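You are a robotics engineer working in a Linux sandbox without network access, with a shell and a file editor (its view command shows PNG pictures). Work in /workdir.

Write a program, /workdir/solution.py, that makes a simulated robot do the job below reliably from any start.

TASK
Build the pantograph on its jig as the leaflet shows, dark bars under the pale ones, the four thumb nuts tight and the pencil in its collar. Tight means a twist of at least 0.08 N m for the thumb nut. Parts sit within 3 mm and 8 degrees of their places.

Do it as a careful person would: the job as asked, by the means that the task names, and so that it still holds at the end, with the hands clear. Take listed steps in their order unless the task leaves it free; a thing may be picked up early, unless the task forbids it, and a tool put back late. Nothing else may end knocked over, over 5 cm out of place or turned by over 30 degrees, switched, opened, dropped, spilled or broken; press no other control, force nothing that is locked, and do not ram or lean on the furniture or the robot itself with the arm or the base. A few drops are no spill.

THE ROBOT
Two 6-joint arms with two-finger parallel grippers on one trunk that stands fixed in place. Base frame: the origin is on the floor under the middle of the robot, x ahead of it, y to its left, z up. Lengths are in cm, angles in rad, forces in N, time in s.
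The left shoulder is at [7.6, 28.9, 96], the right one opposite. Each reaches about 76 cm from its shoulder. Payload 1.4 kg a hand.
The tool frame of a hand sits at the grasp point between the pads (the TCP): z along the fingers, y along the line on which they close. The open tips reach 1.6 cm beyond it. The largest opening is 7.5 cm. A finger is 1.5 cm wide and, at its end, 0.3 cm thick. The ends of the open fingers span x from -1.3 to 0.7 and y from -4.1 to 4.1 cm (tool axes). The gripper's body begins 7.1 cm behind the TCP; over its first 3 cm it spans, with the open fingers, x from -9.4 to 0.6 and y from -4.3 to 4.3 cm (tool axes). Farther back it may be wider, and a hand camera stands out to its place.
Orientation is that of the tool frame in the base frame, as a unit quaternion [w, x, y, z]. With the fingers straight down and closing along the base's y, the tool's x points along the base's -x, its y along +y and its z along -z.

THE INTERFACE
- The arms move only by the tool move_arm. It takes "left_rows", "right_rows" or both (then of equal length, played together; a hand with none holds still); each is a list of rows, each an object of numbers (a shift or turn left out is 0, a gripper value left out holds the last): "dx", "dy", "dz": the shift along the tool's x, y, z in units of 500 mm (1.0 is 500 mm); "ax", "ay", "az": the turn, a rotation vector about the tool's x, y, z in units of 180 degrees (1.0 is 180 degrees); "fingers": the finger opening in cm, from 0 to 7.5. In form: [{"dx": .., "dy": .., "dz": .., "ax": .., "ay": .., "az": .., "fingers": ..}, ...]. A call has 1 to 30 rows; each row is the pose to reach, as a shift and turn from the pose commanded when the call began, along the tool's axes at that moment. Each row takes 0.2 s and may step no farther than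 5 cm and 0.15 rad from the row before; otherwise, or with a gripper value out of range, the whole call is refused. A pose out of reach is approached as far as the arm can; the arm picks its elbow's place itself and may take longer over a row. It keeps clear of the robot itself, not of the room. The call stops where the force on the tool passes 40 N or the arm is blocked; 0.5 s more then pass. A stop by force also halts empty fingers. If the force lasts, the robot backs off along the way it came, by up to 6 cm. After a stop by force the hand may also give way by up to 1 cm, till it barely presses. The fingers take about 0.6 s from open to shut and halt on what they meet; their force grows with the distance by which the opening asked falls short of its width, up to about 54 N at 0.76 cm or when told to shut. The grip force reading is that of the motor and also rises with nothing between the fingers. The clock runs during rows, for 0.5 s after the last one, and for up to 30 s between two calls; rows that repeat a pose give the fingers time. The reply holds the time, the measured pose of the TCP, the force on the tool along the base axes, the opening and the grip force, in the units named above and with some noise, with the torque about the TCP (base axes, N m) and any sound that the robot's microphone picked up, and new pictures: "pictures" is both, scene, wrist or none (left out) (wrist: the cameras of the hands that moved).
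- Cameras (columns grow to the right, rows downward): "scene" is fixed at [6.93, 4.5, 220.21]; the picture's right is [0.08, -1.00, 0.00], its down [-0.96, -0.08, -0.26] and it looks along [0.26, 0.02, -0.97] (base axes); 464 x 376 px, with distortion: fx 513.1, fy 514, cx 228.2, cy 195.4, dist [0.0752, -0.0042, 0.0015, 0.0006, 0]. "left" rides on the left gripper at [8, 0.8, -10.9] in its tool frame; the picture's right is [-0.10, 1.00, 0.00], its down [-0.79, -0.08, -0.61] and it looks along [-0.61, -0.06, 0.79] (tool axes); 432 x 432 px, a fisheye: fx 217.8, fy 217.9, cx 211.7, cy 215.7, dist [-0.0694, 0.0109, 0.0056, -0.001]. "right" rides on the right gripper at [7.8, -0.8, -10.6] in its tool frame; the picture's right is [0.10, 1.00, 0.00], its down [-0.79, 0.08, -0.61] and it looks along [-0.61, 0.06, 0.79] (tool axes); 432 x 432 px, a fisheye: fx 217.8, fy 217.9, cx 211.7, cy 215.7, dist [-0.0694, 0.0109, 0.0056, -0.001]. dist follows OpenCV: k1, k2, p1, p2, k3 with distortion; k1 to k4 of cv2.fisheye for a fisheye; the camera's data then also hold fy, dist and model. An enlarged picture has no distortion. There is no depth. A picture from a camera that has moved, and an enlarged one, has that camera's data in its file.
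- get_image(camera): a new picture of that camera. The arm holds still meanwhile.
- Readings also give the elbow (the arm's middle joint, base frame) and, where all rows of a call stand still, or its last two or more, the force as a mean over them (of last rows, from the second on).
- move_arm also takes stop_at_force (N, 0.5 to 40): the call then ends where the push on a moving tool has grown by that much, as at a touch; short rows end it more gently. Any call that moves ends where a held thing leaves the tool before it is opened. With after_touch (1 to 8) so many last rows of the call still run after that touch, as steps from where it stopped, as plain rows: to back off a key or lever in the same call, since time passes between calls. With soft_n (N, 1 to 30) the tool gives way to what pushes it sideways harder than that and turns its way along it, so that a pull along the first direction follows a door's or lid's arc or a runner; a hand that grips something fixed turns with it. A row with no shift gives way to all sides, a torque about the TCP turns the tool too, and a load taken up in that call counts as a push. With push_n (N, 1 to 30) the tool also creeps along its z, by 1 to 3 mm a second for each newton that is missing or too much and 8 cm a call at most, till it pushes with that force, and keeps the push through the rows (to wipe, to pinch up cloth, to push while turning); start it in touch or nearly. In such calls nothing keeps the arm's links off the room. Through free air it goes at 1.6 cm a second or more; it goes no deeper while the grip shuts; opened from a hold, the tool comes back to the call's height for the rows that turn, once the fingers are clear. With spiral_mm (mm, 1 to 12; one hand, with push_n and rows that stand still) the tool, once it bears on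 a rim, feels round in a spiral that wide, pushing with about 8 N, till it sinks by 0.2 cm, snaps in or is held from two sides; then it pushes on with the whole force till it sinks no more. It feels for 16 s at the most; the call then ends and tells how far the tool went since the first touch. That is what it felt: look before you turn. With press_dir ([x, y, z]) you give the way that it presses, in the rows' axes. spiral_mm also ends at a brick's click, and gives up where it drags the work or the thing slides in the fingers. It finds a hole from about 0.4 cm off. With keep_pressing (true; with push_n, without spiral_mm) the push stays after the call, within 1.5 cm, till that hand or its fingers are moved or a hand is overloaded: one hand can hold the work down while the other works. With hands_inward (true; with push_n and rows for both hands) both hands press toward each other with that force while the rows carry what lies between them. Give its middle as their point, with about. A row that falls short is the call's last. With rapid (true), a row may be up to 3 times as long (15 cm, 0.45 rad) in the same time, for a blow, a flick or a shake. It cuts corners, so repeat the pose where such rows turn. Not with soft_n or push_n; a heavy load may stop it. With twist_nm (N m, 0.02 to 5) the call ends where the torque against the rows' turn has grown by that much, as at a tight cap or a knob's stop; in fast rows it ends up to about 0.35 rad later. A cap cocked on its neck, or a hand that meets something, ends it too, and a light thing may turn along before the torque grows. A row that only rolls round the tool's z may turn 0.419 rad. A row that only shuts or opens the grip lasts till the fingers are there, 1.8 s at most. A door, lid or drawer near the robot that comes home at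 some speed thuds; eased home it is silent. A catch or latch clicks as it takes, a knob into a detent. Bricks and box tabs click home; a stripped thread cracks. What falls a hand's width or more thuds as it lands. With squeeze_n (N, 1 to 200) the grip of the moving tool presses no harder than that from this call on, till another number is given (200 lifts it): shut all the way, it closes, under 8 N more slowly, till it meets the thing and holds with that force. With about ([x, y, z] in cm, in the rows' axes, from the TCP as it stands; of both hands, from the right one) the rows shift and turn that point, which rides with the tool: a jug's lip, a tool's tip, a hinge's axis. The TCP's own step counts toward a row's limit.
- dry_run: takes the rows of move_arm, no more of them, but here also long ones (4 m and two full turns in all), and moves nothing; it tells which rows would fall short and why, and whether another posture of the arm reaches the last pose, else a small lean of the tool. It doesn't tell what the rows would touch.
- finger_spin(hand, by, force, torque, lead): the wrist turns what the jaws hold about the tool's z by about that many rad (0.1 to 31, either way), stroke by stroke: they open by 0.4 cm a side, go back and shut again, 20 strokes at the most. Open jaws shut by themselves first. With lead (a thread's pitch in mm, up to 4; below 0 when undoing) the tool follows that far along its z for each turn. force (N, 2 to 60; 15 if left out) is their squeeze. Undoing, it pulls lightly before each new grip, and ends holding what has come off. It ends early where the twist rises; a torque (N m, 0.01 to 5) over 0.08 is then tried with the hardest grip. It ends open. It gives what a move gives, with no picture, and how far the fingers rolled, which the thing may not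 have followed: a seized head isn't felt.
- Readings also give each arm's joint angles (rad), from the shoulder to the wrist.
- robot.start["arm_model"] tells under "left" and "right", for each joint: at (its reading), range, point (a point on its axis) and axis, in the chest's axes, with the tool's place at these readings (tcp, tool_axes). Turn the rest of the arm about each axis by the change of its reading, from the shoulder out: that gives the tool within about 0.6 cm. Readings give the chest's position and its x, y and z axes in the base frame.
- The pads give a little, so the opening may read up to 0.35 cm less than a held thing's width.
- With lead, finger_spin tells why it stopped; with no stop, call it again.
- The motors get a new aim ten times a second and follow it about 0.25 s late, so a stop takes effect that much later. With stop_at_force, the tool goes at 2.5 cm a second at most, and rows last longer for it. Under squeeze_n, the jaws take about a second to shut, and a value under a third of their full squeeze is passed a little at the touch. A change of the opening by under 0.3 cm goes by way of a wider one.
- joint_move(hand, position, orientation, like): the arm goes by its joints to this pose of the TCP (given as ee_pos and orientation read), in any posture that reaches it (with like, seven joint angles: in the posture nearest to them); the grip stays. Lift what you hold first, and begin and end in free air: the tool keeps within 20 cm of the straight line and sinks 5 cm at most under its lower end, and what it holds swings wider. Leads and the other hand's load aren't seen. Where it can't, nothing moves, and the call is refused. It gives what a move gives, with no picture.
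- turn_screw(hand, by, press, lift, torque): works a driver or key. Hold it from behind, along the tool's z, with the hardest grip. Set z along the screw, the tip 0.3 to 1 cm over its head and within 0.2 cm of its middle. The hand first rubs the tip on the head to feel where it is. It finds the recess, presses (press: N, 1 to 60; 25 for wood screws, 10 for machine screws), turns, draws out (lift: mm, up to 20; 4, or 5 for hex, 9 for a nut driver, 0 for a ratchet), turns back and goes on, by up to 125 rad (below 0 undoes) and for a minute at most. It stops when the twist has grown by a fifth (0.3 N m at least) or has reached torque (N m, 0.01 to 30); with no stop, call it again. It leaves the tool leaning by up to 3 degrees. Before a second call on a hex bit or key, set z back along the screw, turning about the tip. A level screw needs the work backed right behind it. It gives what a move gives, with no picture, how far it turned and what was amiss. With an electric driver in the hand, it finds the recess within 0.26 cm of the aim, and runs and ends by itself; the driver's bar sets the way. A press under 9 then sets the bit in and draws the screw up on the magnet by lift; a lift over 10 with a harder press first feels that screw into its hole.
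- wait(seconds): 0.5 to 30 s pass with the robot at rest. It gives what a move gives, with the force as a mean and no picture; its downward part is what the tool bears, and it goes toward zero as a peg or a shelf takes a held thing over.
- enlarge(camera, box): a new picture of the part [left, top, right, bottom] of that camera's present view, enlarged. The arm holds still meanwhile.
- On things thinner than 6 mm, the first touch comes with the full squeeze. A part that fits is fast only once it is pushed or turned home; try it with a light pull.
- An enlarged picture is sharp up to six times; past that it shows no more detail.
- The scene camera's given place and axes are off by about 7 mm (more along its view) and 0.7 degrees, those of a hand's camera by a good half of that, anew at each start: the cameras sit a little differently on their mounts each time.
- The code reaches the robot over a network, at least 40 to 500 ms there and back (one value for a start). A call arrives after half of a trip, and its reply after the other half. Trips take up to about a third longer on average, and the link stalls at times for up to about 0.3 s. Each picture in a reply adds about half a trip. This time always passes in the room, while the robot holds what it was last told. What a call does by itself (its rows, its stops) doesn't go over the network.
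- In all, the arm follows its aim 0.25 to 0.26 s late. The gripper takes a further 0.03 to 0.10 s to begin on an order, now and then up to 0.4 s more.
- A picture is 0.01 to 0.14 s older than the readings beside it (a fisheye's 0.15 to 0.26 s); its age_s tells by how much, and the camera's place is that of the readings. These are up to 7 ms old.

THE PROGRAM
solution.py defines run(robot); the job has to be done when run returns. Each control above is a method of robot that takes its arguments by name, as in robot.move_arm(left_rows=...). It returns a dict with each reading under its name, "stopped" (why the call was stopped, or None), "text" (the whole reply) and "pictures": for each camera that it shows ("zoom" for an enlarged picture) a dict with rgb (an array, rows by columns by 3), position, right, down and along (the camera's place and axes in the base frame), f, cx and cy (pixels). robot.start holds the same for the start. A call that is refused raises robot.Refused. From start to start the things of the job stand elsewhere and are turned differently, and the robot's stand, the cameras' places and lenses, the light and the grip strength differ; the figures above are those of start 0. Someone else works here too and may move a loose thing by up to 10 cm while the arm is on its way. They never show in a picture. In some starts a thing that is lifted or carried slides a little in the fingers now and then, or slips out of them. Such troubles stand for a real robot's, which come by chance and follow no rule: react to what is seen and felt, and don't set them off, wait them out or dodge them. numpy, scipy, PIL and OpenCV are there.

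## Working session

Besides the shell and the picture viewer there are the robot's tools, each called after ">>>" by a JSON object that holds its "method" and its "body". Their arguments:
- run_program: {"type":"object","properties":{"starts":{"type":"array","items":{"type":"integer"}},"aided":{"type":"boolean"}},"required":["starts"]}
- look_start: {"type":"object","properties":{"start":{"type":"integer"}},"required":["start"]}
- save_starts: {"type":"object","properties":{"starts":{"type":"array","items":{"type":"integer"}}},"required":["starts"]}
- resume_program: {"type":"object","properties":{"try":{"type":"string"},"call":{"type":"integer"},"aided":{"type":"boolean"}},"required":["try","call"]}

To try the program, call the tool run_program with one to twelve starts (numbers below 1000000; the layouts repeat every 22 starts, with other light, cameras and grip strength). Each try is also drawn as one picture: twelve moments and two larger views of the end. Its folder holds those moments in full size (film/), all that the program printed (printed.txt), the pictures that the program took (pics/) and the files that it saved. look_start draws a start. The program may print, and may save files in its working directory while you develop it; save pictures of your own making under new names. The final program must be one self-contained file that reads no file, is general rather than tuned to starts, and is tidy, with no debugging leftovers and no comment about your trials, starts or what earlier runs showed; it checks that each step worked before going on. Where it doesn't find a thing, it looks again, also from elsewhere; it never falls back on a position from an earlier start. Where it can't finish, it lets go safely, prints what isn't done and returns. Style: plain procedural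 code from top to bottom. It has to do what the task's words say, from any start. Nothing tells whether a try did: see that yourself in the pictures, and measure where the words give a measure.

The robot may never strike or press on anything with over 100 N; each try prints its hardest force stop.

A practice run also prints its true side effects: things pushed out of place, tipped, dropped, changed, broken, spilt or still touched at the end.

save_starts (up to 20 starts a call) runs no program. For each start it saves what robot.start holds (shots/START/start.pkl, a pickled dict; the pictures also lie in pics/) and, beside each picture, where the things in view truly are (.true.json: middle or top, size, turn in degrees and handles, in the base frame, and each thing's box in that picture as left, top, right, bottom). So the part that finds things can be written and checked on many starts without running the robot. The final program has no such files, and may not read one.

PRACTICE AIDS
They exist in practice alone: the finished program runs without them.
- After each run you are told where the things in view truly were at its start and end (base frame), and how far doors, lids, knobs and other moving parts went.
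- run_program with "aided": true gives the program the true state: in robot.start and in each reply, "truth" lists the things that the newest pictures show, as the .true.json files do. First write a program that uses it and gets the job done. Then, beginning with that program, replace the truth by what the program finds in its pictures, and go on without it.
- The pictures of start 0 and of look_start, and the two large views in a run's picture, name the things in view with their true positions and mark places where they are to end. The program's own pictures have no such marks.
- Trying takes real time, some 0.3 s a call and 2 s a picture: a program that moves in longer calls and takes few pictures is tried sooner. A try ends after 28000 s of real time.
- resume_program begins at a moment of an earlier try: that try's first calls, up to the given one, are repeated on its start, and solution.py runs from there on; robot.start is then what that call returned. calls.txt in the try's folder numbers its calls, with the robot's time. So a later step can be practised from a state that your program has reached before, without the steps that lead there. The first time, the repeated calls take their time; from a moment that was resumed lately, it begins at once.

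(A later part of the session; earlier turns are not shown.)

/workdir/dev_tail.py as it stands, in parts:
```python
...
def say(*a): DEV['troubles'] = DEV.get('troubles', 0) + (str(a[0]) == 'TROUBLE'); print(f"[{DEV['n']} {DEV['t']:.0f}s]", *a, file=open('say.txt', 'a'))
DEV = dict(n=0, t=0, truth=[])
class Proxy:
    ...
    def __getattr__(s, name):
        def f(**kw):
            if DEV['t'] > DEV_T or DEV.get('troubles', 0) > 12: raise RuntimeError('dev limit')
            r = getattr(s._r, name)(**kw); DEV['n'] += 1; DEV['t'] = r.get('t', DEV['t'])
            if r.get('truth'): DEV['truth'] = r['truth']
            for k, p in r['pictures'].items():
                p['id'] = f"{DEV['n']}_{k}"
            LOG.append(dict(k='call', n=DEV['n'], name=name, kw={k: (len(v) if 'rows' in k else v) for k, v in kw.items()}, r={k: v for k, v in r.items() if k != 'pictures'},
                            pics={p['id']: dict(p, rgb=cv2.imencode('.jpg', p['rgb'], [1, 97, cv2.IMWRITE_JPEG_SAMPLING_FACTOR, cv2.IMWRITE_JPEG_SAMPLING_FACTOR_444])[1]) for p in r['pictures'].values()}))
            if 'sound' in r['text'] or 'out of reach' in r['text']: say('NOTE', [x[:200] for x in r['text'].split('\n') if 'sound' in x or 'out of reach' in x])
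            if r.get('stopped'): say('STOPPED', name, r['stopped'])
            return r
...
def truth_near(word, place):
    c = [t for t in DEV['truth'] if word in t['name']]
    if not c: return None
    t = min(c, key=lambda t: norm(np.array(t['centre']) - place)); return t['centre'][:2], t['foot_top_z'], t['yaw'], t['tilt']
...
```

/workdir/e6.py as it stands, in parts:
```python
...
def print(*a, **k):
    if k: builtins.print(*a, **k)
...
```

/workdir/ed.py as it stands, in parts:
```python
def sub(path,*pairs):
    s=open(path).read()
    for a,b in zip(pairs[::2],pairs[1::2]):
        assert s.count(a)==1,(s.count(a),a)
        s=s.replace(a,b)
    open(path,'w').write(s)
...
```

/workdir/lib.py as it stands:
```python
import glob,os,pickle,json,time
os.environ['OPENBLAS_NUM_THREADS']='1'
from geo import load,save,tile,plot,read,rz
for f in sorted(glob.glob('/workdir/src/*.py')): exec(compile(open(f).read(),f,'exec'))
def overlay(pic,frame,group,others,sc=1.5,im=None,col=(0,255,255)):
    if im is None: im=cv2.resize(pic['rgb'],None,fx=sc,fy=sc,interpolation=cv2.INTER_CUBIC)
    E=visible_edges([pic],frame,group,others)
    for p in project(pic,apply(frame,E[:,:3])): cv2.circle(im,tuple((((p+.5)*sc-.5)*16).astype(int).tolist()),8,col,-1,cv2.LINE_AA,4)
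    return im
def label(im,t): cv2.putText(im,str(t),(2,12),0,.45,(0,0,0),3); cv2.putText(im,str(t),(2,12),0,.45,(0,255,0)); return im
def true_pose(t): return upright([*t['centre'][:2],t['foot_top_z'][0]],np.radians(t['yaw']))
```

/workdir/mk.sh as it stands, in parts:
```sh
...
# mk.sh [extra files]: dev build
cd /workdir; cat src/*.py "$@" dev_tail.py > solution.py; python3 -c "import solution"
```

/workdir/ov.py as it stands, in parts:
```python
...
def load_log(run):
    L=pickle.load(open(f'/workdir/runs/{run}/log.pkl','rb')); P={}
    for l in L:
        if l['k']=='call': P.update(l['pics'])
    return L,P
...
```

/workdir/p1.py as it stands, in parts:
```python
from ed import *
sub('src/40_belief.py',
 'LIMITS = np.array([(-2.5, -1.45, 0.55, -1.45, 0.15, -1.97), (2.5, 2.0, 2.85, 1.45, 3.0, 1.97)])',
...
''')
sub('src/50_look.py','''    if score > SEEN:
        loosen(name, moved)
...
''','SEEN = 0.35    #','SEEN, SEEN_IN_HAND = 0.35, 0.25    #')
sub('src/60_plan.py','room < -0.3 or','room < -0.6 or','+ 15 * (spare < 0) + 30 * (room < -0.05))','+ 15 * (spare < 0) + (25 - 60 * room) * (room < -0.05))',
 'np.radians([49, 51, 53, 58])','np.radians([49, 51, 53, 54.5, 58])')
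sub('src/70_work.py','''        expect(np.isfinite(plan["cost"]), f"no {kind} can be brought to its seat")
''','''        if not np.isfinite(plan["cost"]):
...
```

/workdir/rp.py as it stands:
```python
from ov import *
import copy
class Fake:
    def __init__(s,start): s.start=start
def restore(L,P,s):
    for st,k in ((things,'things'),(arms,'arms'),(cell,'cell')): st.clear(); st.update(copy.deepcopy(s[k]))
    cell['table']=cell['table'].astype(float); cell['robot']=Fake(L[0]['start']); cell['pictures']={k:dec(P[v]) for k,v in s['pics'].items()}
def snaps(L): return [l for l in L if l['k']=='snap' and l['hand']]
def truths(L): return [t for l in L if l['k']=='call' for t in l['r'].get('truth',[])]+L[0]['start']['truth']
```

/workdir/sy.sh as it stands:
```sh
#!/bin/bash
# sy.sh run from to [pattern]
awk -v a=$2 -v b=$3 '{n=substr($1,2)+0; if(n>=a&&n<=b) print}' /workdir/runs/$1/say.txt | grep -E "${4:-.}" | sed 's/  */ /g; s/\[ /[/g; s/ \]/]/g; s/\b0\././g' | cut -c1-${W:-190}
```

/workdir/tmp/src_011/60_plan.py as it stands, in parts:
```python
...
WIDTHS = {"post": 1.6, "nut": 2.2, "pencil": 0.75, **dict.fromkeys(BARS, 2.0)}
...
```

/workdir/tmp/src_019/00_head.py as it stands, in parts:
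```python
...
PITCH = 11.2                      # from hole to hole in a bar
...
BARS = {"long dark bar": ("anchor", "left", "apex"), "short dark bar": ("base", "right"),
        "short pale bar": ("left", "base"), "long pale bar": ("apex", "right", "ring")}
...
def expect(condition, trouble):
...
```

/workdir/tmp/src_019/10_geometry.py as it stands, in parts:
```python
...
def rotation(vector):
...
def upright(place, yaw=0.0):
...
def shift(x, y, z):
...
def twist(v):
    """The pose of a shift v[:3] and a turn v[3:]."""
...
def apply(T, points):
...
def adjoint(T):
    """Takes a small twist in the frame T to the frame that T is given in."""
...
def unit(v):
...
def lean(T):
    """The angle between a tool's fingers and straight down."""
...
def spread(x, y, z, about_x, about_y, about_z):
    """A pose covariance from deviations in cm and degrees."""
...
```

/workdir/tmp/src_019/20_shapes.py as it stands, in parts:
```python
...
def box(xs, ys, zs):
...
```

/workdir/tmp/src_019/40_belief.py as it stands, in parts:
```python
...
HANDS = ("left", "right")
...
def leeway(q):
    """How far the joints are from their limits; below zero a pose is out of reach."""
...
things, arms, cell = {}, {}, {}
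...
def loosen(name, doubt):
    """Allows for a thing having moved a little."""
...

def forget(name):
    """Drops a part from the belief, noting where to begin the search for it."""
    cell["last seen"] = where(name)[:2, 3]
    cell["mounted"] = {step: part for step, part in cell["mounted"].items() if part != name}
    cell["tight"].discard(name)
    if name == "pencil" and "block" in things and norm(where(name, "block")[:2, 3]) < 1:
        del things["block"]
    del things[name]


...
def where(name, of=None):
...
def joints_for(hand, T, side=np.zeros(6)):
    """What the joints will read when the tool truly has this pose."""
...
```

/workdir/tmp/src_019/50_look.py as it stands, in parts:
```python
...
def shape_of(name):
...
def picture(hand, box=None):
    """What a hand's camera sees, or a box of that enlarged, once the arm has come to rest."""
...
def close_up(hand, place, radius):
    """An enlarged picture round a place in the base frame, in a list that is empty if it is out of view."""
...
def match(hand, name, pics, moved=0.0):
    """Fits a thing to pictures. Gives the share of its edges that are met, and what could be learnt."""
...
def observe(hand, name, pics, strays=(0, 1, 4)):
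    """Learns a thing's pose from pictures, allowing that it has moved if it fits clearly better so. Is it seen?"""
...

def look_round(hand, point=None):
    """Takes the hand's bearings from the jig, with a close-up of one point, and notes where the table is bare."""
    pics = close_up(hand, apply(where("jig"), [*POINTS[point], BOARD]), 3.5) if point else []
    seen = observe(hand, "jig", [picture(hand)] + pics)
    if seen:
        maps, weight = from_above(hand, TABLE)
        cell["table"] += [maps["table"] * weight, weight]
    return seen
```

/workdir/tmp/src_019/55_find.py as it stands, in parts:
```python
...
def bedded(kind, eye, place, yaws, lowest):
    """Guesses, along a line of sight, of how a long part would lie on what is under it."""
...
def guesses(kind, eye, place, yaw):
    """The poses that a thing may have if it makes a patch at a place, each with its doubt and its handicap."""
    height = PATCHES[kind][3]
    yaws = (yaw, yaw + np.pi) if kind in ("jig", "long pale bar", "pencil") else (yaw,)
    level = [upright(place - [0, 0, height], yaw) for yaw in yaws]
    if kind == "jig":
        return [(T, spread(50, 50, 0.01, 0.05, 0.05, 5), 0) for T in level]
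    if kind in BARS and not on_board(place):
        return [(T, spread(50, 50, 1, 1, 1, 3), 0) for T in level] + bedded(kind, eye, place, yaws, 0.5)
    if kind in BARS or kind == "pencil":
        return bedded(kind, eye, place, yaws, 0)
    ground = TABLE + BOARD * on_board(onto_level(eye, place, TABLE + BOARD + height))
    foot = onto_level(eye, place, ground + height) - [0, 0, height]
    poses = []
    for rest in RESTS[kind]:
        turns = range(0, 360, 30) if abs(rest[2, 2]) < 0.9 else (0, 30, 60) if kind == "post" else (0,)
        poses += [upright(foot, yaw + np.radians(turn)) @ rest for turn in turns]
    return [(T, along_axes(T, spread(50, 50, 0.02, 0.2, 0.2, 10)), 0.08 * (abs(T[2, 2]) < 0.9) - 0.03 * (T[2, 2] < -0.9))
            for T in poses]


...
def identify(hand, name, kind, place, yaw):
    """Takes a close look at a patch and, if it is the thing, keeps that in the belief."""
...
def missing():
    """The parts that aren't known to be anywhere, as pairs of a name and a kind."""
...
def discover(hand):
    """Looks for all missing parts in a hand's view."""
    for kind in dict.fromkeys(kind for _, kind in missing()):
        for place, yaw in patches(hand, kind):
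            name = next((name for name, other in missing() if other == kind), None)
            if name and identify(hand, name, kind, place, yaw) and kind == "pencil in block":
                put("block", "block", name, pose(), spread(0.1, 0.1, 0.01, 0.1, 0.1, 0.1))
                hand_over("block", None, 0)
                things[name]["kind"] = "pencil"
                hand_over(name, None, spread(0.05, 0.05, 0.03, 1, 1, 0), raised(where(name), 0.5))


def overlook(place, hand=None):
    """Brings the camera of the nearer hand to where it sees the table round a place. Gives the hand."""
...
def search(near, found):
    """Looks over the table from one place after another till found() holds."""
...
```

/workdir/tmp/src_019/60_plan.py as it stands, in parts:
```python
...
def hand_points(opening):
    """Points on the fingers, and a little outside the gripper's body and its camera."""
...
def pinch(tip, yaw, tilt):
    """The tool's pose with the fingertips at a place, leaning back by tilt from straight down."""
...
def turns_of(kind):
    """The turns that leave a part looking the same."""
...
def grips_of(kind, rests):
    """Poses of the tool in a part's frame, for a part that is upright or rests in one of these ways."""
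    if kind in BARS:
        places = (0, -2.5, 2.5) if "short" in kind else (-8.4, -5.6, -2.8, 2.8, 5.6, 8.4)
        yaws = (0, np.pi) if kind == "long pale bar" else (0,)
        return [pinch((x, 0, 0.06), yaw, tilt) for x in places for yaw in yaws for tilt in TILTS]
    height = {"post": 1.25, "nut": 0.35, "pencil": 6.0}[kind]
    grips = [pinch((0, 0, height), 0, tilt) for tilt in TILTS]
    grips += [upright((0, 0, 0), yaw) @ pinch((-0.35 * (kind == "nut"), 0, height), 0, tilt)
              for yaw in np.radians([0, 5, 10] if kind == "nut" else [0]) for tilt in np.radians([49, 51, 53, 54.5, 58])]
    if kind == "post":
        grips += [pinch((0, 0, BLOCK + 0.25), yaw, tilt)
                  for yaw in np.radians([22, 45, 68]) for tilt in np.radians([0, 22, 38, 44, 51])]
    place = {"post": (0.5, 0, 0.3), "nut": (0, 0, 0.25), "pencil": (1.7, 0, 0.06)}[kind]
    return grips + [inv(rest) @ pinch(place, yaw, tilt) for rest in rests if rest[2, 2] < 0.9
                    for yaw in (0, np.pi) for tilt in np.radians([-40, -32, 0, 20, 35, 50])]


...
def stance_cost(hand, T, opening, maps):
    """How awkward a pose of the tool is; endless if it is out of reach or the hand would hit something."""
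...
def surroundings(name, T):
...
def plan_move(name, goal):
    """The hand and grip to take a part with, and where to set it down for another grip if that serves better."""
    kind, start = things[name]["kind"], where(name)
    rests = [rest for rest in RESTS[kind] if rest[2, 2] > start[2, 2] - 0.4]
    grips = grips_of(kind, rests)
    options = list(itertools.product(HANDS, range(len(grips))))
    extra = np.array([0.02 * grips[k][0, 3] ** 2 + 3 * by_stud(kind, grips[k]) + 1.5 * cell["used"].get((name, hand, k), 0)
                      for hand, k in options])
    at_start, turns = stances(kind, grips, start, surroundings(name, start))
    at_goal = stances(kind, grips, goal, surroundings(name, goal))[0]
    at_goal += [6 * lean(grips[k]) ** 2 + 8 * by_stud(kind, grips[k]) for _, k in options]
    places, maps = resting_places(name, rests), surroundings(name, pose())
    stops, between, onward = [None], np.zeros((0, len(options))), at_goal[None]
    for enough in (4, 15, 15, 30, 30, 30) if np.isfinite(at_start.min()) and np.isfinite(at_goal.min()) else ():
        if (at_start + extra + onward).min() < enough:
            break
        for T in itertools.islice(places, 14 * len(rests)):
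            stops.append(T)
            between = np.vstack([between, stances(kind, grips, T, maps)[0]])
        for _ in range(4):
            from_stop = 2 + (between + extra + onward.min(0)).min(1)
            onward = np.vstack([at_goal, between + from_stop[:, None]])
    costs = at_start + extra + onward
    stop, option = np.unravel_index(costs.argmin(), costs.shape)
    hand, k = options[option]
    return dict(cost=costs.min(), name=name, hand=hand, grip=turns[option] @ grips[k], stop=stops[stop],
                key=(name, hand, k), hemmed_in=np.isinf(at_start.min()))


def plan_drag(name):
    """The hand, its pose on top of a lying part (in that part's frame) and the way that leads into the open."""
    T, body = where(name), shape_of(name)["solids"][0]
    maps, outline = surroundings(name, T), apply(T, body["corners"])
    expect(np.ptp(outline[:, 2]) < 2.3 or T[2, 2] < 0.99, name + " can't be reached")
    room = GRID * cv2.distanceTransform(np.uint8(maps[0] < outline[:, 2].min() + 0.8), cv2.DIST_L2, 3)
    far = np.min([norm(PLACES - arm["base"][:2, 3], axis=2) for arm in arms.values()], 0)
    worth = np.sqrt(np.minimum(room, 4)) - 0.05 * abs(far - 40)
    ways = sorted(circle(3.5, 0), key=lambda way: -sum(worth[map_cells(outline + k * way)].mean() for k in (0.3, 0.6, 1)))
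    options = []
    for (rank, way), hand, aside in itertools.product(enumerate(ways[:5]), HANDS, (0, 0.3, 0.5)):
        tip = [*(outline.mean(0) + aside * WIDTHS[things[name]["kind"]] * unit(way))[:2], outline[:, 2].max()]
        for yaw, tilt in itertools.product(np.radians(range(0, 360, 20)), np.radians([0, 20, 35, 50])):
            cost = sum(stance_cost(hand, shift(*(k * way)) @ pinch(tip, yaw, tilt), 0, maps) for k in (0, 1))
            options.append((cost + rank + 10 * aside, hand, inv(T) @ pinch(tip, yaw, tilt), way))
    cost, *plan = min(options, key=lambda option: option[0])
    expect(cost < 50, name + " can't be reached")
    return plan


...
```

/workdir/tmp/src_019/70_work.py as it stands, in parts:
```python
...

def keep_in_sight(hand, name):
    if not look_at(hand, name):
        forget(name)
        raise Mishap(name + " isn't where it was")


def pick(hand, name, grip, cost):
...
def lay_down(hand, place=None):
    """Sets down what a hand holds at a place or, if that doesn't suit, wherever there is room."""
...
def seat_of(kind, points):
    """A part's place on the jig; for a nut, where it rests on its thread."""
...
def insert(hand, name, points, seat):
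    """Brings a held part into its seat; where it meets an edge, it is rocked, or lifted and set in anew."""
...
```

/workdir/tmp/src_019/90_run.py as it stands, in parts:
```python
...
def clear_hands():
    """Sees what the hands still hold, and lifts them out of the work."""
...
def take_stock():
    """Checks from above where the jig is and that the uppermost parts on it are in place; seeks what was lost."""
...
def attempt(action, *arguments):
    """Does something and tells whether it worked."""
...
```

View /workdir/tmp/a.png

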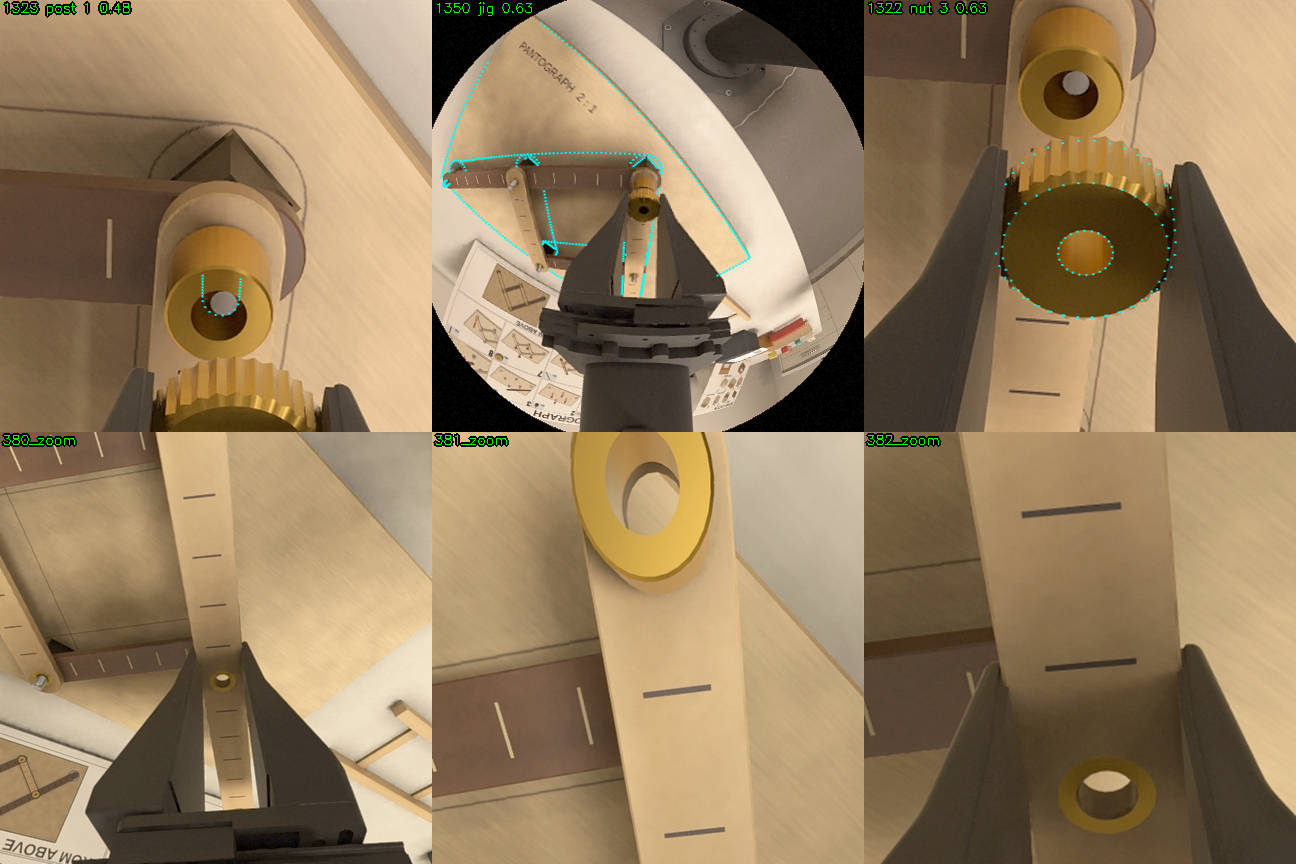

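```bash
cd /workdir && grep -H "ident . long pale bar.* True" runs/01[5689]_*/say.txt | sed 's/runs\/0//; s/_start/:/; s/\/say.txt:/ /; s/ident//; s/long pale bar | long pale bar True//; s/  */ /g; s/\b0\././g' | awk -F'[][]' '{printf "%s%s| ", $1,$6}' | fold -w 200; echo;  W=170 ./sy.sh 019_start129 0 362 'long pale' | head; python3 ov.py 019_start129 3 1 $(./sy.sh 019_start129 0 362 'obs . long pale' | head -1 | sed 's/\[\([0-9]*\) .*/\1/'):pale r365 r1306
```

```text
16:68 .56 .52| 16:71 .65 .56| 16:75 .75 .69| 16:77 .62 .52| 16:78 .54 .51| 16:80 .57 .56| 16:80 .74 .67| 16:81 .6 .5| 16:82 .6 .52| 16:83 .58 .5 | 16:84 .64 .55| 18:103 .62 .51| 18:104 .59 .51| 18:105
 .63 .53| 18:105 .66 .54| 18:106 .67 .57| 18:108 .69 .61| 18:88 .67 .57| 18:90 .56 .51| 18:92 .66 .56| 18:93 .69 .59| 18:95 .54 .53| 18:97 .77 .71| 18:99 .59 .49| 19:112 .59 .51| 19:114 .61 .53| 19:11
5 .66 .56| 19:116 .68 .57| 19:118 .68 .63| 19:121 .59 .5 | 19:125 .58 .49| 19:126 .62 .52| 19:127 .63 .53| 19:128 .6 .52| 19:129 .5 .48| 19:130 .72 .65| 
[46 83s] ident l long pale bar | long pale bar False [44. 33.5 75.6] [.41 .39] ([43.7, 33.7], [74.0, 78.4], 175.0, 6)
[56 112s] obs l long pale bar met [.5] d [-1.17 -.23 .44] [-.8 -4.6 -2.2] chi 4.8 at [44.78 33.35 75.46]
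[56 112s] ident l long pale bar | long pale bar True [46. 33.5 75.6] [.5 .48] [44.8 33.3 75.5] [-5. 5.] ([43.7, 33.7], [74.0, 78.4], 175.0, 6)
[362 529s] PLAN ('long pale bar', ('apex', 'right', 'ring')) ('long pale bar', 'left', 40) 1.1 tilt 5.0 [-2.9 . 1.66] None
```

View /workdir/tmp/a.png

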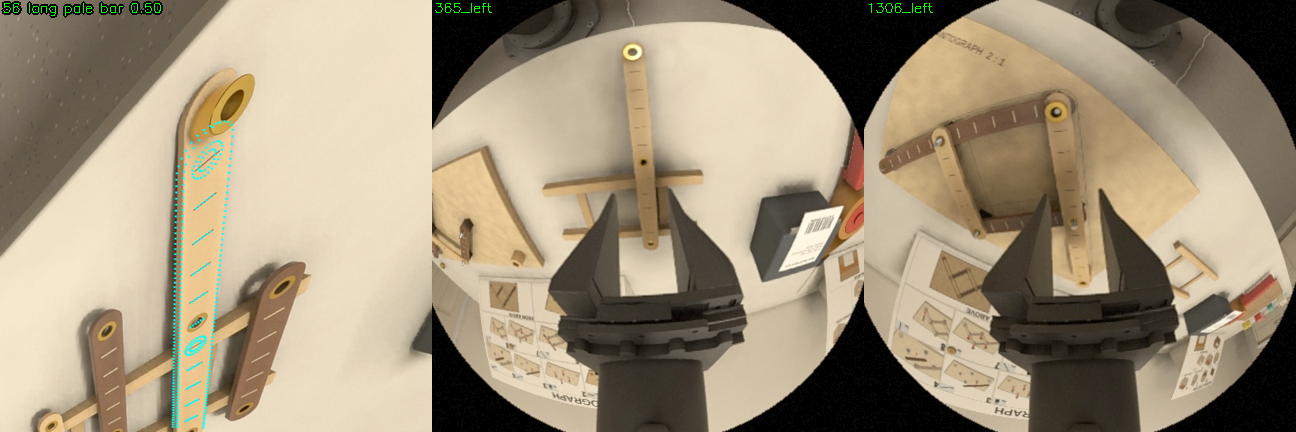

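```bash
cd /workdir && cat > tmp/ed1.py <<'E'
import sys; sys.path.insert(0,'/workdir')
from ed import *
sub('src/40_belief.py','''def forget(name):''','''def recast(name, T):
    """Takes a thing to have the pose T in what was its own frame so far."""
    at, change = things[name]["at"], adjoint(inv(T))
    cell["doubt"][at] = change @ cell["doubt"][at]
    cell["doubt"][:, at] = cell["doubt"][:, at] @ change.T
    things[name]["pose"] = things[name]["pose"] @ T


def forget(name):''')
sub('src/50_look.py','''def look_round(hand, point=None):''','''def check_ends(hand, name):
    """A bar also fits a tick off, or end for end; close-ups of its ends settle that. Was the belief right?"""
    half = PITCH * (len(BARS[name]) - 1) / 2
    pics = [pic for x in (-half, half) for pic in close_up(hand, apply(where(name), (x, 0, 1)), 3.5)]
    options, shares = [upright((ticks * PITCH / 6, 0, 0), yaw) for yaw in (0, np.pi)[:3 - len(turns_of(name))]
                       for ticks in (0, -1, 1)], []
    for T in options:
        recast(name, T)
        shares.append(match(hand, name, pics, spread(0.2, 0.1, 0.2, 1, 1, 0.5))[0] - 0.06 * bool(shares))
        recast(name, inv(T))
    say('ends', name, len(pics), np.round(shares, 2))
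    recast(name, options[np.argmax(shares)])
    if np.argmax(shares):
        loosen(name, spread(0.3, 0.2, 0.3, 1, 1.5, 1))
        observe(hand, name, pics + [picture(hand)])
    return not np.argmax(shares)


def look_round(hand, point=None):''')
sub('src/55_find.py','''        return [(T, spread(50, 50, 1, 1, 1, 3), 0) for T in level] + bedded(kind, eye, place, yaws, 0.5)
''','''        return [(T @ twist([0, 0, 0, 0, tip, 0]), spread(50, 50, 1, 1, 1, 3), 0.2 * abs(tip))
                for T in level for tip in (0, -0.1, 0.1)] + bedded(kind, eye, place, yaws, 0.5)
''','''            if name and identify(hand, name, kind, place, yaw) and kind == "pencil in block":
''','''            if not name or not identify(hand, name, kind, place, yaw):
                continue
            if kind in BARS:
                check_ends(hand, name)
            elif kind == "pencil in block":
''')
sub('src/70_work.py','''    keep_in_sight(hand, name)
    expect(stance_cost(''','''    keep_in_sight(hand, name)
    expect(kind not in BARS or check_ends(hand, name), name + " lies otherwise than it seemed")
    expect(stance_cost(''')
sub('src/60_plan.py','''np.radians([0, 22, 38, 44, 51])]
''','''np.radians([0, 22, 38, 44, 51, 57, 62])]
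    if kind == "pencil":
        grips.append(pinch((0, 0, height), 0, np.radians(65)))
''','''        tip = [*(outline.mean(0) + aside * WIDTHS[things[name]["kind"]] * unit(way))[:2], outline[:, 2].max()]
        for yaw, tilt in itertools.product(np.radians(range(0, 360, 20)), np.radians([0, 20, 35, 50])):
            cost = sum(stance_cost(hand, shift(*(k * way)) @ pinch(tip, yaw, tilt), 0, maps) for k in (0, 1))
            options.append((cost + rank + 10 * aside, hand, inv(T) @ pinch(tip, yaw, tilt), way))
''','''        tip = np.r_[(outline.mean(0) + aside * WIDTHS[things[name]["kind"]] * unit(way))[:2], outline[:, 2].max()]
        bearing = np.arctan2(*(tip - arms[hand]["base"][:3, 3])[1::-1])
        for yaw, tilt, roll in np.radians(box(range(-90, 91, 30), (0, 20, 35, 50, 56, 61), (-90, -50, 0, 50, 90))):
            tool = pinch(tip, bearing + yaw, tilt) @ upright((0, 0, 0), roll)
            points = apply(tool, hand_points(0))
            tool[:3, 3] += tip - points[points[:, 2] < points[:, 2].min() + 0.05].mean(0)
            cost = sum(stance_cost(hand, shift(*(k * way)) @ tool, 0, maps) for k in (0, 1))
            if norm(tool[:3, 3] - tip) < 2:
                options.append((cost + rank + 10 * aside, hand, inv(T) @ tool, way))
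''')
sub('dev_tail.py',"DEV['t'] > DEV_T or","DEV['t'] > DEV_T or DEV['n'] > 1350 or")
E
python3 tmp/ed1.py
cat > t46.py <<'E'
from rp import *
for r,n,name in (('018_start93',922,'pencil'),('018_start108',271,'short dark bar'),('018_start105',871,'nut 1'),('019_start125',990,'nut 2')):
    L,P=load_log(r); s=[l for l in L if l['k']=='snap' and l['n']<=n and name in l['things']][-1]; restore(L,P,s); t=time.time()
    for dx in (0,1,1,1) if '125' in r else (0,):
      things[name]['pose'][0,3]+=dx
      try: h,g,w=plan_drag(name); U=where(name)@g; print(r,h,norm(where(name,h+' base')[:2,3]).round(1),w.round(1),np.degrees(lean(U)).round(),joints_for(h,U).round(2),(apply(U,(0,0,1.6))-where(name)[:3,3]).round(1),round(time.time()-t,1))
      except Mishap as e: print(r,e)
E
python3 t46.py; W=170 ./sy.sh 019_start127 0 3000 'TROUB|PLAN..*nut 2|ident.*nut 2.*True'; W=200 ./sy.sh 019_start114 0 3000 'TROUB|NOTE'
```

```text
018_start93 left 58.1 [-2.5  2.5  0. ] 35.0 [-0.25  1.25  0.83  0.47  1.52 -0.86] [ 5.2 -1.1  0.7] 3.2
018_start108 left 45.0 [-1.8  3.1  0. ] 0.0 [0.37 1.11 1.01 0.98 1.53 0.02] [-0.1 -0.   0.6] 3.4
018_start105 left 57.1 [-3.4 -0.9  0. ] 35.0 [-0.67  0.97  1.26  0.35  1.6  -0.02] [ 0.4 -0.3 -0.2] 5.2
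019_start125 nut 2 can't be reached
019_start125 nut 2 can't be reached
019_start125 nut 2 can't be reached
019_start125 nut 2 can't be reached
[42 80s] ident r nut 2 | nut True [75.8 -37.2 75.] [.77 .58 .57] [76. -37.2 74.] [72. .] ([74.4, -38.0], [74.0, 75.4], -179.0, 0)
[875 1916s] PLAN ('nut', ('base',)) ('nut 2', 'left', 0) inf tilt .0 [-.1 . 1.95] None
[875 1916s] TROUBLE no nut can be brought to its seat
[885 1932s] ident r nut 2 | nut True [75.2 -37.5 75.] [.71 .56 .54] [75.5 -37.5 74.] [109. .] ([74.4, -38.0], [74.0, 75.4], -179.0, 0)
[885 1932s] PLAN ('nut', ('base',)) ('nut 2', 'right', 12) 76.5 tilt 53.0 [.336 1.253 1.752] [45. -4. 76. . . .]
[888 1952s] TROUBLE nut 2 can't be taken this way
[896 1962s] PLAN ('nut', ('base',)) ('nut 2', 'right', 17) 60.5 tilt 53.0 [.548 1.175 1.752] [45. -4. 76. . . .]
[919 2022s] PLAN ('nut', ('base',)) ('nut 2', 'right', 1) .2 tilt 8.0 [.05 .187 2.011] None
[592 1082s] NOTE ["right hand out of reach, approached as far as the arm can: row 2 (row 2: the arm would meet the robot's body; short by .6 cm and .0 rad)"]
[592 1082s] TROUBLE a pose is out of reach
[605 1102s] TROUBLE nut 0 isn't where it was
```

```bash
cd /workdir && cat > t47.py <<'E'
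from rp import *
L,P=load_log('019_start125'); name='nut 2'; s=[l for l in L if l['k']=='snap' and l['n']<=990 and name in l['things']][-1]; restore(L,P,s)
T=where(name); print(T[:3,3],where('right base')[:3,3],np.degrees(arms['right']['errors'][:6]).round(1)); maps=surroundings(name,T); hand='right'
print([ (j,np.round(r,2)) for j,r in enumerate(L[0]['start']['arm_model']['right']['range'])])
b=arms[hand]['base'][:3,3]; bearing=np.arctan2(*(T[:3,3]-b)[1::-1])
for tilt,roll in box((54,58,61,64,67,70),(0,50,90)):
    best=None
    for d in np.arange(66,80,.25):
        tip=np.r_[b[:2]+d*np.array([np.cos(bearing),np.sin(bearing)]),75.4]
        tool = pinch(tip, bearing, np.radians(tilt)) @ upright((0, 0, 0), np.radians(roll)); points = apply(tool, hand_points(0)); k=hand_points(0)[:,2]>1.5
        p=points[k]; tool[:3, 3] += tip - p[p[:, 2] < p[:, 2].min() + 0.05].mean(0)
        q=joints_for(hand,tool)
        if leeway(q)>-.0: best=d,q.round(2),round(apply(tool,hand_points(0))[:,2].min()-74,2)
        if q[2]>.35: far=d
    print(tilt,roll,best,far)
E
python3 t47.py; W=200 ./sy.sh 019_start114 585 612 'PLAN|obs . nut|ident'
```

```text
[ 79.625 -25.134  74.001] [  5.698 -30.24   96.113] [-0.1 -0.2  0.4 -2.2 -0.5  0.4]
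[(0, array([-2.58,  3.02])), (1, array([-1.54,  2.06])), (2, array([0., 0.])), (3, array([0.03, 3.05])), (4, array([-1.54,  1.54])), (5, array([0.03, 3.11])), (6, array([-2.06,  2.06]))]
[586 1069s] obs r nut 2 met [.89 .89 .89] d [-.02 .09 .09] [-. .1 -.] chi .6 at [53.16 -3.93 78.84]
[586 1069s] PLAN ('nut', ('left',)) ('nut 3', 'right', 2) 1.0 tilt 16.0 [. .288 2.04] None
[589 1077s] obs r nut 3 met [.72 .72 .73] d [.01 .12 .2] [-.2 -.1 .2] chi 1.2 at [27.84 -31.58 74.]
[591 1080s] obs r nut 3 met [.77 .77 .77] d [-.03 .11 .06] [. -.2 -1.3] chi 1.9 at [27.84 -31.58 74.]
[600 1091s] obs r nut 2 met [.83 .82 .82] d [.13 .26 .3] [.2 .1 .] chi 1.5 at [53.15 -3.92 78.83]
[600 1091s] PLAN ('nut', ('left',)) ('nut 0', 'right', 3) 1.3 tilt 22.0 [-.094 .349 2.04] None
[603 1099s] obs r nut 0 met [.8 .79 .76] d [.01 -.05 .2] [-. .1 1.4] chi 2.2 at [59.26 -26.36 74.]
[605 1102s] obs r nut 0 UNSEEN met [.07 .32 .31] d [-.02 .07 -.13] [.2 .1 -.1] chi .9 at [59.26 -26.36 74.]
[612 1112s] obs r nut 2 met [.82 .82 .82] d [.11 .28 .3] [.1 .1 .] chi 1.3 at [53.15 -3.95 78.82]Traceback (most recent call last):
  File "/workdir/t47.py", line 6, in <module>
    for tilt,roll in box((54,58,61,64,67,70),(0,50,90)):
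                     ~~~^^^^^^^^^^^^^^^^^^^^^^^^^^^^^^^
TypeError: box() missing 1 required positional argument: 'zs'
```

```bash
cd /workdir && sed -i 's/in box((54/in itertools.product((54/' t47.py; python3 t47.py | tail -18
```

```text
54 0 (np.float64(70.25), array([ 0.07,  1.43,  0.58,  0.22,  1.59, -0.01]), np.float64(1.15)) 70.75
54 50 (np.float64(71.0), array([0.01, 1.46, 0.59, 0.19, 1.53, 0.83]), np.float64(1.4)) 71.5
54 90 (np.float64(72.75), array([-0.  ,  1.52,  0.56,  0.16,  1.52,  1.52]), np.float64(1.4)) 73.25
58 0 (np.float64(71.5), array([ 0.07,  1.46,  0.57,  0.13,  1.59, -0.01]), np.float64(0.16)) 72.0
58 50 (np.float64(72.25), array([0.01, 1.5 , 0.55, 0.11, 1.53, 0.83]), np.float64(1.4)) 72.75
58 90 (np.float64(73.5), array([-0.  ,  1.54,  0.58,  0.05,  1.52,  1.52]), np.float64(1.05)) 74.0
61 0 (np.float64(72.25), array([ 0.07,  1.47,  0.59,  0.05,  1.59, -0.01]), np.float64(-0.58)) 72.75
61 50 (np.float64(72.75), array([0.01, 1.49, 0.61, 0.01, 1.53, 0.83]), np.float64(0.86)) 73.5
61 90 (np.float64(74.0), array([-0.  ,  1.56,  0.58, -0.03,  1.52,  1.53]), np.float64(0.59)) 74.5
64 0 (np.float64(73.0), array([ 0.07,  1.49,  0.6 , -0.03,  1.59, -0.01]), np.float64(-1.31)) 73.75
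64 50 (np.float64(73.5), array([ 0.01,  1.53,  0.58, -0.05,  1.53,  0.84]), np.float64(0.16)) 74.0
64 90 (np.float64(74.5), array([-0.  ,  1.59,  0.56, -0.1 ,  1.52,  1.53]), np.float64(0.13)) 75.0
67 0 (np.float64(73.75), array([ 0.07,  1.52,  0.58, -0.1 ,  1.59, -0.01]), np.float64(-2.07)) 74.25
67 50 (np.float64(74.0), array([ 0.01,  1.54,  0.6 , -0.13,  1.53,  0.84]), np.float64(-0.53)) 74.75
67 90 (np.float64(74.75), array([-0.  ,  1.61,  0.58, -0.18,  1.51,  1.53]), np.float64(-0.33)) 75.25
70 0 (np.float64(74.25), array([ 0.07,  1.53,  0.6 , -0.18,  1.59, -0.01]), np.float64(-2.97)) 75.0
70 50 (np.float64(74.5), array([ 0.01,  1.57,  0.59, -0.21,  1.52,  0.84]), np.float64(-1.21)) 75.0
70 90 (np.float64(75.0), array([-0.  ,  1.64,  0.58, -0.26,  1.51,  1.54]), np.float64(-0.78)) 75.5
```

```bash
cd /workdir && cat > tmp/ed1.py <<'E'
import sys; sys.path.insert(0,'/workdir')
from ed import *
sub('src/60_plan.py','''(0, 20, 35, 50, 56, 61), (-90, -50, 0, 50, 90))):
            tool = pinch(tip, bearing + yaw, tilt) @ upright((0, 0, 0), roll)
            points = apply(tool, hand_points(0))
            tool[:3, 3] += tip - points[points[:, 2] < points[:, 2].min() + 0.05].mean(0)
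            cost = sum(stance_cost(hand, shift(*(k * way)) @ tool, 0, maps) for k in (0, 1))
            if norm(tool[:3, 3] - tip) < 2:
                options.append((cost + rank + 10 * aside, hand, inv(T) @ tool, way))
''','''(0, 20, 35, 48, 54, 60, 64), (-90, 0, 90))):
            tool = pinch(tip, bearing + yaw, tilt) @ upright((0, 0, 0), roll)
            ends = apply(tool, box((-0.75, 0.55), (-0.25, 0.25), [1.55]))
            tool[:3, 3] += tip - ends[ends[:, 2] < ends[:, 2].min() + 0.05].mean(0)
            cost = sum(stance_cost(hand, shift(*(k * way)) @ tool, 0, maps) for k in (0, 1))
            options.append((cost + rank + 100 * aside ** 2, hand, inv(T) @ tool, way))
''','HANDS, (0, 0.3, 0.5)):','HANDS, (0, 0.2, 0.35)):','hemmed_in=np.isinf(at_start.min()))','hemmed_in=at_start.min() > 45)')
E
python3 tmp/ed1.py; python3 t46.py; grep -h PLAN runs/01[5689]_*/say.txt | sed -E "s/.*PLAN \('([a-z ]*)'.*[0-9]\) ([0-9.inf]*) tilt ([0-9.]*).*/\2 \1 \3/" | awk '$1>22 && $1!="inf"' | sort -n | tr '\n' ';'
cat > e7.py <<'E'


# ---- DEV: drag physics
def truth_of(hand, name):
    cell['robot'].get_image(camera=hand); return truth_near(things[name]['kind'], where(name)[:3, 3])
def refind(name):
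    kind = things[name]['kind']; forget(name); search(cell.pop('last seen'), lambda: not missing())
def forced(name, way, tilt, roll):
    global plan_drag
    T = where(name); outline = apply(T, shape_of(name)["solids"][0]["corners"]); tip = np.r_[outline.mean(0)[:2], outline[:, 2].max()]
    hand = min(HANDS, key=lambda h: norm(tip - arms[h]['base'][:3, 3])); bearing = np.arctan2(*(tip - arms[hand]["base"][:3, 3])[1::-1])
    tool = pinch(tip, bearing, np.radians(tilt)) @ upright((0, 0, 0), np.radians(roll)); ends = apply(tool, box((-0.75, 0.55), (-0.25, 0.25), [1.55]))
    tool[:3, 3] += tip - ends[ends[:, 2] < ends[:, 2].min() + 0.05].mean(0); way = rotation([0, 0, bearing]) @ way
    c = stance_cost(hand, tool, 0, surroundings(name, T))
    if c > 40: return say('DRAG skip', name, tilt, roll)
    keep = plan_drag; plan_drag = lambda n: (hand, inv(T) @ tool, way)
    overlook(tip[:2]); t0 = truth_of(hand, name); ok = attempt(drag, name); plan_drag = keep
    if ok: say('DRAG', name, tilt, roll, way.round(1), t0, truth_of(hand, name), norm(tip[:2] - arms[hand]['base'][:2, 3]).round(1)); refind(name)
    else: clear_hands(); take_stock()
def build():
    d = lambda n: norm(where(n)[:2, 3] - arms['right']['base'][:2, 3])
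    nuts = sorted([n for n in things if n.startswith('nut')], key=d)
    forced(nuts[-1], np.array([3.5, 0, 0]), 60, 90)
    n = nuts[-1]; t0 = truth_of(overlook(where(n)[:2, 3]), n)
    if attempt(drag, n): say('DRAG back', t0, truth_of('right', n)); refind(n)
    else: clear_hands(); take_stock()
    forced(nuts[0], np.array([-2.5, 0, 0]), 0, 0)
    forced(nuts[1], np.array([-2.5, 0, 0]), 25, 0)
    p = plan_move('short dark bar', where('jig') @ seat_of('short dark bar', BARS['short dark bar'])); pick(p['hand'], p['name'], p['grip'], p['cost']); lay_down(p['hand'])
    forced('short dark bar', np.array([0, 2.5, 0]), 0, 0)
E
./mk.sh e7.py && python3 smoke.py 20 | tail -3
```

```text
018_start93 left 58.1 [-2.5  2.5  0. ] 35.0 [-0.31  1.32  0.64  0.58  1.48 -0.04] [ 5.2 -1.3  0.7] 2.7
018_start108 left 45.0 [-1.8  3.1  0. ] 0.0 [0.37 1.11 1.01 0.98 1.53 0.02] [-0.1 -0.   0.6] 2.0
018_start105 left 57.1 [-3.4 -0.9  0. ] 35.0 [-0.67  0.97  1.26  0.35  1.6  -0.02] [ 0.4 -0.3 -0.2] 3.8
019_start125 right 74.0 [-3.5  0.   0. ] 64.0 [ 0.15  1.53  0.7  -0.17  1.65 -1.55] [ 0.2 -0.1  1.6] 1.7
019_start125 right 75.0 [-3.5  0.   0. ] 64.0 [ 0.15  1.58  0.59 -0.11  1.65 -1.55] [-0.3 -0.1  1.6] 3.1
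019_start125 nut 2 can't be reached
019_start125 nut 2 can't be reached
22.2 post 32.0;23.6 post 32.0;24.4 post 0.0;25.1 post 32.0;26.6 post 32.0;26.9 post 0.0;27.8 post 35.0;49.2 long dark bar 8.0;53.9 nut 54.0;60.5 nut 53.0;62.8 nut 53.0;63.9 nut 53.0;76.5 nut 53.0;77.2 nut 53.0;smoke ok after 21 calls
```

>>> {"method": "run_program", "body": {"starts": [125,127,128,129], "aided": true}}

```text
start 125: the program ran to its end; ended at 323 s after 156 calls; force stops 0; side effects: none; picture: runs/020_start125/film.png
truly, at the start (base frame, cm): pantograph jig middle [55.7, 7.0, 76.5], turned -90.0 degrees; pivot post middle [40.2, 10.8, 76.3], turned 36.0 degrees; pivot post middle [47.6, -23.9, 76.3], turned 81.0 degrees; pivot post middle [50.9, -20.1, 76.3], turned -113.0 degrees; pivot post middle [42.0, -18.2, 76.3], turned -62.0 degrees; long dark bar middle [53.6, 39.2, 75.7], turned 11.0 degrees; short dark bar middle [51.8, 49.0, 75.7], turned 11.0 degrees; short pale bar middle [54.5, 34.3, 75.7], turned 11.0 degrees; long pale bar middle [52.7, 44.1, 76.4], turned 11.0 degrees; red pencil stub middle [61.2, -15.8, 78.7], turned 96.0 degrees; thumb nut middle [70.5, -23.5, 74.7], turned 66.0 degrees; thumb nut middle [72.7, -18.4, 74.7], turned 59.0 degrees; thumb nut middle [55.7, -18.5, 74.7], turned 18.0 degrees; thumb nut middle [40.6, 0.7, 74.7], turned 139.0 degrees; bar rest middle [53.1, 41.7, 74.7], turned -79.0 degrees
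truly, at the end (base frame, cm): pantograph jig middle [55.7, 7.0, 76.5], turned -90.0 degrees; pivot post middle [40.2, 10.8, 76.3], turned 36.0 degrees; pivot post middle [47.6, -23.9, 76.3], turned 81.0 degrees; pivot post middle [50.9, -20.1, 76.3], turned -113.0 degrees; pivot post middle [42.0, -18.2, 76.3], turned -62.0 degrees; long dark bar middle [53.6, 39.2, 75.7], turned 11.0 degrees; short dark bar middle [37.8, -8.0, 74.3], turned -90.0 degrees; short pale bar middle [54.5, 34.3, 75.7], turned 11.0 degrees; long pale bar middle [52.7, 44.1, 76.4], turned 11.0 degrees; red pencil stub middle [61.2, -15.8, 78.7], turned 96.0 degrees; thumb nut middle [69.8, -23.4, 74.9], turned 71.0 degrees; thumb nut middle [72.8, -18.4, 74.7], turned 56.0 degrees; thumb nut middle [54.3, -18.8, 74.7], turned 19.0 degrees; thumb nut middle [40.1, 1.1, 74.7], turned 139.0 degrees; bar rest middle [53.1, 41.7, 74.7], turned -79.0 degrees
Not done: post at apex
Not done: post at left
Not done: post at right
Not done: post at base
Not done: long dark bar at anchor and left and apex
Not done: short dark bar at base and right
Not done: short pale bar at left and base
Not done: long pale bar at apex and right and ring
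Not done: nut at apex
Not done: nut at left
Not done: nut at right
Not done: nut at base
Not done: pencil at ring

start 127: the program ran to its end; ended at 287 s after 143 calls; force stops 0; side effects: none; picture: runs/020_start127/film.png
truly, at the start (base frame, cm): pantograph jig middle [52.4, -14.5, 76.5], turned -91.0 degrees; pivot post middle [38.1, -23.2, 76.3], turned -94.0 degrees; pivot post middle [57.2, -47.7, 76.3], turned 145.0 degrees; pivot post middle [68.7, -26.2, 76.3], turned -48.0 degrees; pivot post middle [42.4, -47.6, 76.3], turned -146.0 degrees; long dark bar middle [55.6, 20.5, 75.7], turned 24.0 degrees; short dark bar middle [51.6, 29.6, 75.7], turned 24.0 degrees; short pale bar middle [57.6, 15.9, 75.7], turned 24.0 degrees; long pale bar middle [53.6, 25.0, 76.4], turned 24.0 degrees; red pencil stub middle [66.6, -39.7, 78.7], turned 100.0 degrees; thumb nut middle [36.2, -17.2, 74.7], turned 1.0 degrees; thumb nut middle [53.6, -38.4, 74.7], turned -147.0 degrees; thumb nut middle [74.4, -38.0, 74.7], turned -179.0 degrees; thumb nut middle [65.0, -48.4, 74.7], turned -125.0 degrees; address label middle [59.2, 44.5, 81.5], turned -90.0 degrees; bar rest middle [54.6, 22.8, 74.7], turned -66.0 degrees
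truly, at the end (base frame, cm): pantograph jig middle [52.4, -14.5, 76.5], turned -91.0 degrees; pivot post middle [38.1, -23.2, 76.3], turned -94.0 degrees; pivot post middle [57.2, -47.7, 76.3], turned 145.0 degrees; pivot post middle [68.7, -26.2, 76.3], turned -48.0 degrees; pivot post middle [42.4, -47.6, 76.3], turned -146.0 degrees; long dark bar middle [55.6, 20.5, 75.7], turned 24.0 degrees; short dark bar middle [37.0, 0.3, 74.3], turned -90.0 degrees; short pale bar middle [57.6, 15.9, 75.7], turned 24.0 degrees; long pale bar middle [53.6, 25.0, 76.4], turned 24.0 degrees; red pencil stub middle [66.6, -39.7, 78.7], turned 100.0 degrees; thumb nut middle [35.8, -17.4, 74.7], turned 1.0 degrees; thumb nut middle [52.2, -38.3, 74.7], turned -147.0 degrees; thumb nut middle [74.4, -38.0, 74.7], turned -179.0 degrees; thumb nut middle [65.0, -48.4, 74.7], turned -125.0 degrees; address label middle [59.2, 44.5, 81.5], turned -90.0 degrees; bar rest middle [54.6, 22.8, 74.7], turned -66.0 degrees
Trouble: nut 2 can't be reached
Not done: post at apex
Not done: post at left
Not done: post at right
Not done: post at base
Not done: long dark bar at anchor and left and apex
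Not done: short dark bar at base and right
Not done: short pale bar at left and base
Not done: long pale bar at apex and right and ring
Not done: nut at apex
Not done: nut at left
Not done: nut at right
Not done: nut at base
Not done: pencil at ring

start 128: the program ran to its end; ended at 350 s after 187 calls; force stops 0; side effects: none; picture: runs/020_start128/film.png
truly, at the start (base frame, cm): pantograph jig middle [50.7, -3.0, 76.5], turned -90.0 degrees; pivot post middle [63.2, -30.6, 76.3], turned 132.0 degrees; pivot post middle [41.7, -27.2, 76.3], turned 141.0 degrees; pivot post middle [32.0, -36.8, 76.3], turned -144.0 degrees; pivot post middle [39.9, -37.6, 76.3], turned 40.0 degrees; long dark bar middle [51.3, 27.0, 75.7], turned -32.0 degrees; short dark bar middle [56.7, 35.4, 75.7], turned -32.0 degrees; short pale bar middle [48.6, 22.8, 75.7], turned -32.0 degrees; long pale bar middle [54.0, 31.2, 76.4], turned -32.0 degrees; red pencil stub middle [55.7, -31.1, 78.7], turned 115.0 degrees; thumb nut middle [35.2, 1.0, 74.7], turned -58.0 degrees; thumb nut middle [37.6, -25.8, 74.7], turned 88.0 degrees; thumb nut middle [75.5, -34.5, 74.7], turned -123.0 degrees; thumb nut middle [35.8, -7.5, 74.7], turned -161.0 degrees; pencil block middle [55.7, -31.2, 76.0], turned 115.0 degrees; address label middle [54.2, 54.5, 81.5], turned -90.0 degrees
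truly, at the end (base frame, cm): pantograph jig middle [50.7, -3.0, 76.5], turned -90.0 degrees; pivot post middle [63.2, -30.6, 76.3], turned 132.0 degrees; pivot post middle [41.7, -27.2, 76.3], turned 141.0 degrees; pivot post middle [32.0, -36.8, 76.3], turned -144.0 degrees; pivot post middle [39.9, -37.6, 76.3], turned 40.0 degrees; long dark bar middle [51.3, 27.0, 75.7], turned -32.0 degrees; short dark bar middle [32.3, 10.8, 74.3], turned -90.0 degrees; short pale bar middle [48.6, 22.8, 75.7], turned -32.0 degrees; long pale bar middle [54.0, 31.2, 76.4], turned -32.0 degrees; red pencil stub middle [55.7, -31.1, 78.7], turned 115.0 degrees; thumb nut middle [35.2, 1.0, 74.7], turned -58.0 degrees; thumb nut middle [36.7, -25.9, 74.7], turned 88.0 degrees; thumb nut middle [75.5, -34.5, 74.7], turned -122.0 degrees; thumb nut middle [34.4, -8.6, 74.7], turned -162.0 degrees; address label middle [54.2, 54.5, 81.5], turned -90.0 degrees; bar rest middle [52.7, 29.1, 74.7], turned -122.0 degrees
Not done: post at apex
Not done: post at left
Not done: post at right
Not done: post at base
Not done: long dark bar at anchor and left and apex
Not done: short dark bar at base and right
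Not done: short pale bar at left and base
Not done: long pale bar at apex and right and ring
Not done: nut at apex
Not done: nut at left
Not done: nut at right
Not done: nut at base
Not done: pencil at ring

start 129: the program ran to its end; ended at 288 s after 164 calls; force stops 0; side effects: none; picture: runs/020_start129/film.png
truly, at the start (base frame, cm): pantograph jig middle [46.7, -4.5, 76.5], turned 85.0 degrees; pivot post middle [50.4, -27.1, 76.3], turned -8.0 degrees; pivot post middle [45.2, -35.7, 76.3], turned 102.0 degrees; pivot post middle [58.5, -37.5, 76.3], turned 2.0 degrees; pivot post middle [53.9, -27.7, 76.3], turned -61.0 degrees; long dark bar middle [50.1, 27.5, 75.7], turned -5.0 degrees; short dark bar middle [50.9, 37.5, 75.7], turned -5.0 degrees; short pale bar middle [49.6, 22.5, 75.7], turned -5.0 degrees; long pale bar middle [43.7, 33.7, 76.2], turned 175.0 degrees; red pencil stub middle [52.6, -35.9, 78.7], turned 67.0 degrees; thumb nut middle [40.5, -30.6, 74.7], turned 126.0 degrees; thumb nut middle [61.3, -33.4, 74.7], turned -148.0 degrees; thumb nut middle [33.9, -26.8, 74.7], turned -11.0 degrees; thumb nut middle [45.1, -31.5, 74.7], turned -57.0 degrees; bar rest middle [50.3, 30.0, 74.7], turned -95.0 degrees; pencil block middle [52.6, -36.0, 76.0], turned 67.0 degrees
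truly, at the end (base frame, cm): pantograph jig middle [46.7, -4.5, 76.5], turned 85.0 degrees; pivot post middle [50.4, -27.1, 76.3], turned -8.0 degrees; pivot post middle [45.2, -35.7, 76.3], turned 102.0 degrees; pivot post middle [58.5, -37.5, 76.3], turned 2.0 degrees; pivot post middle [53.9, -27.7, 76.3], turned -61.0 degrees; long dark bar middle [50.1, 27.5, 75.7], turned -5.0 degrees; short dark bar middle [32.0, 0.0, 74.3], turned -90.0 degrees; short pale bar middle [49.6, 22.5, 75.7], turned -5.0 degrees; long pale bar middle [43.7, 33.7, 76.2], turned 175.0 degrees; red pencil stub middle [52.6, -35.9, 78.7], turned 67.0 degrees; thumb nut middle [38.7, -30.5, 74.7], turned 125.0 degrees; thumb nut middle [59.5, -31.4, 74.7], turned -147.0 degrees; thumb nut middle [33.8, -26.8, 74.7], turned -11.0 degrees; thumb nut middle [45.1, -31.5, 74.7], turned -57.0 degrees; pencil block middle [52.6, -36.0, 76.0], turned 67.0 degrees; bar rest middle [50.3, 30.0, 74.7], turned -95.0 degrees
Not done: post at apex
Not done: post at left
Not done: post at right
Not done: post at base
Not done: long dark bar at anchor and left and apex
Not done: short dark bar at base and right
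Not done: short pale bar at left and base
Not done: long pale bar at apex and right and ring
Not done: nut at apex
Not done: nut at left
Not done: nut at right
Not done: nut at base
Not done: pencil at ring
```

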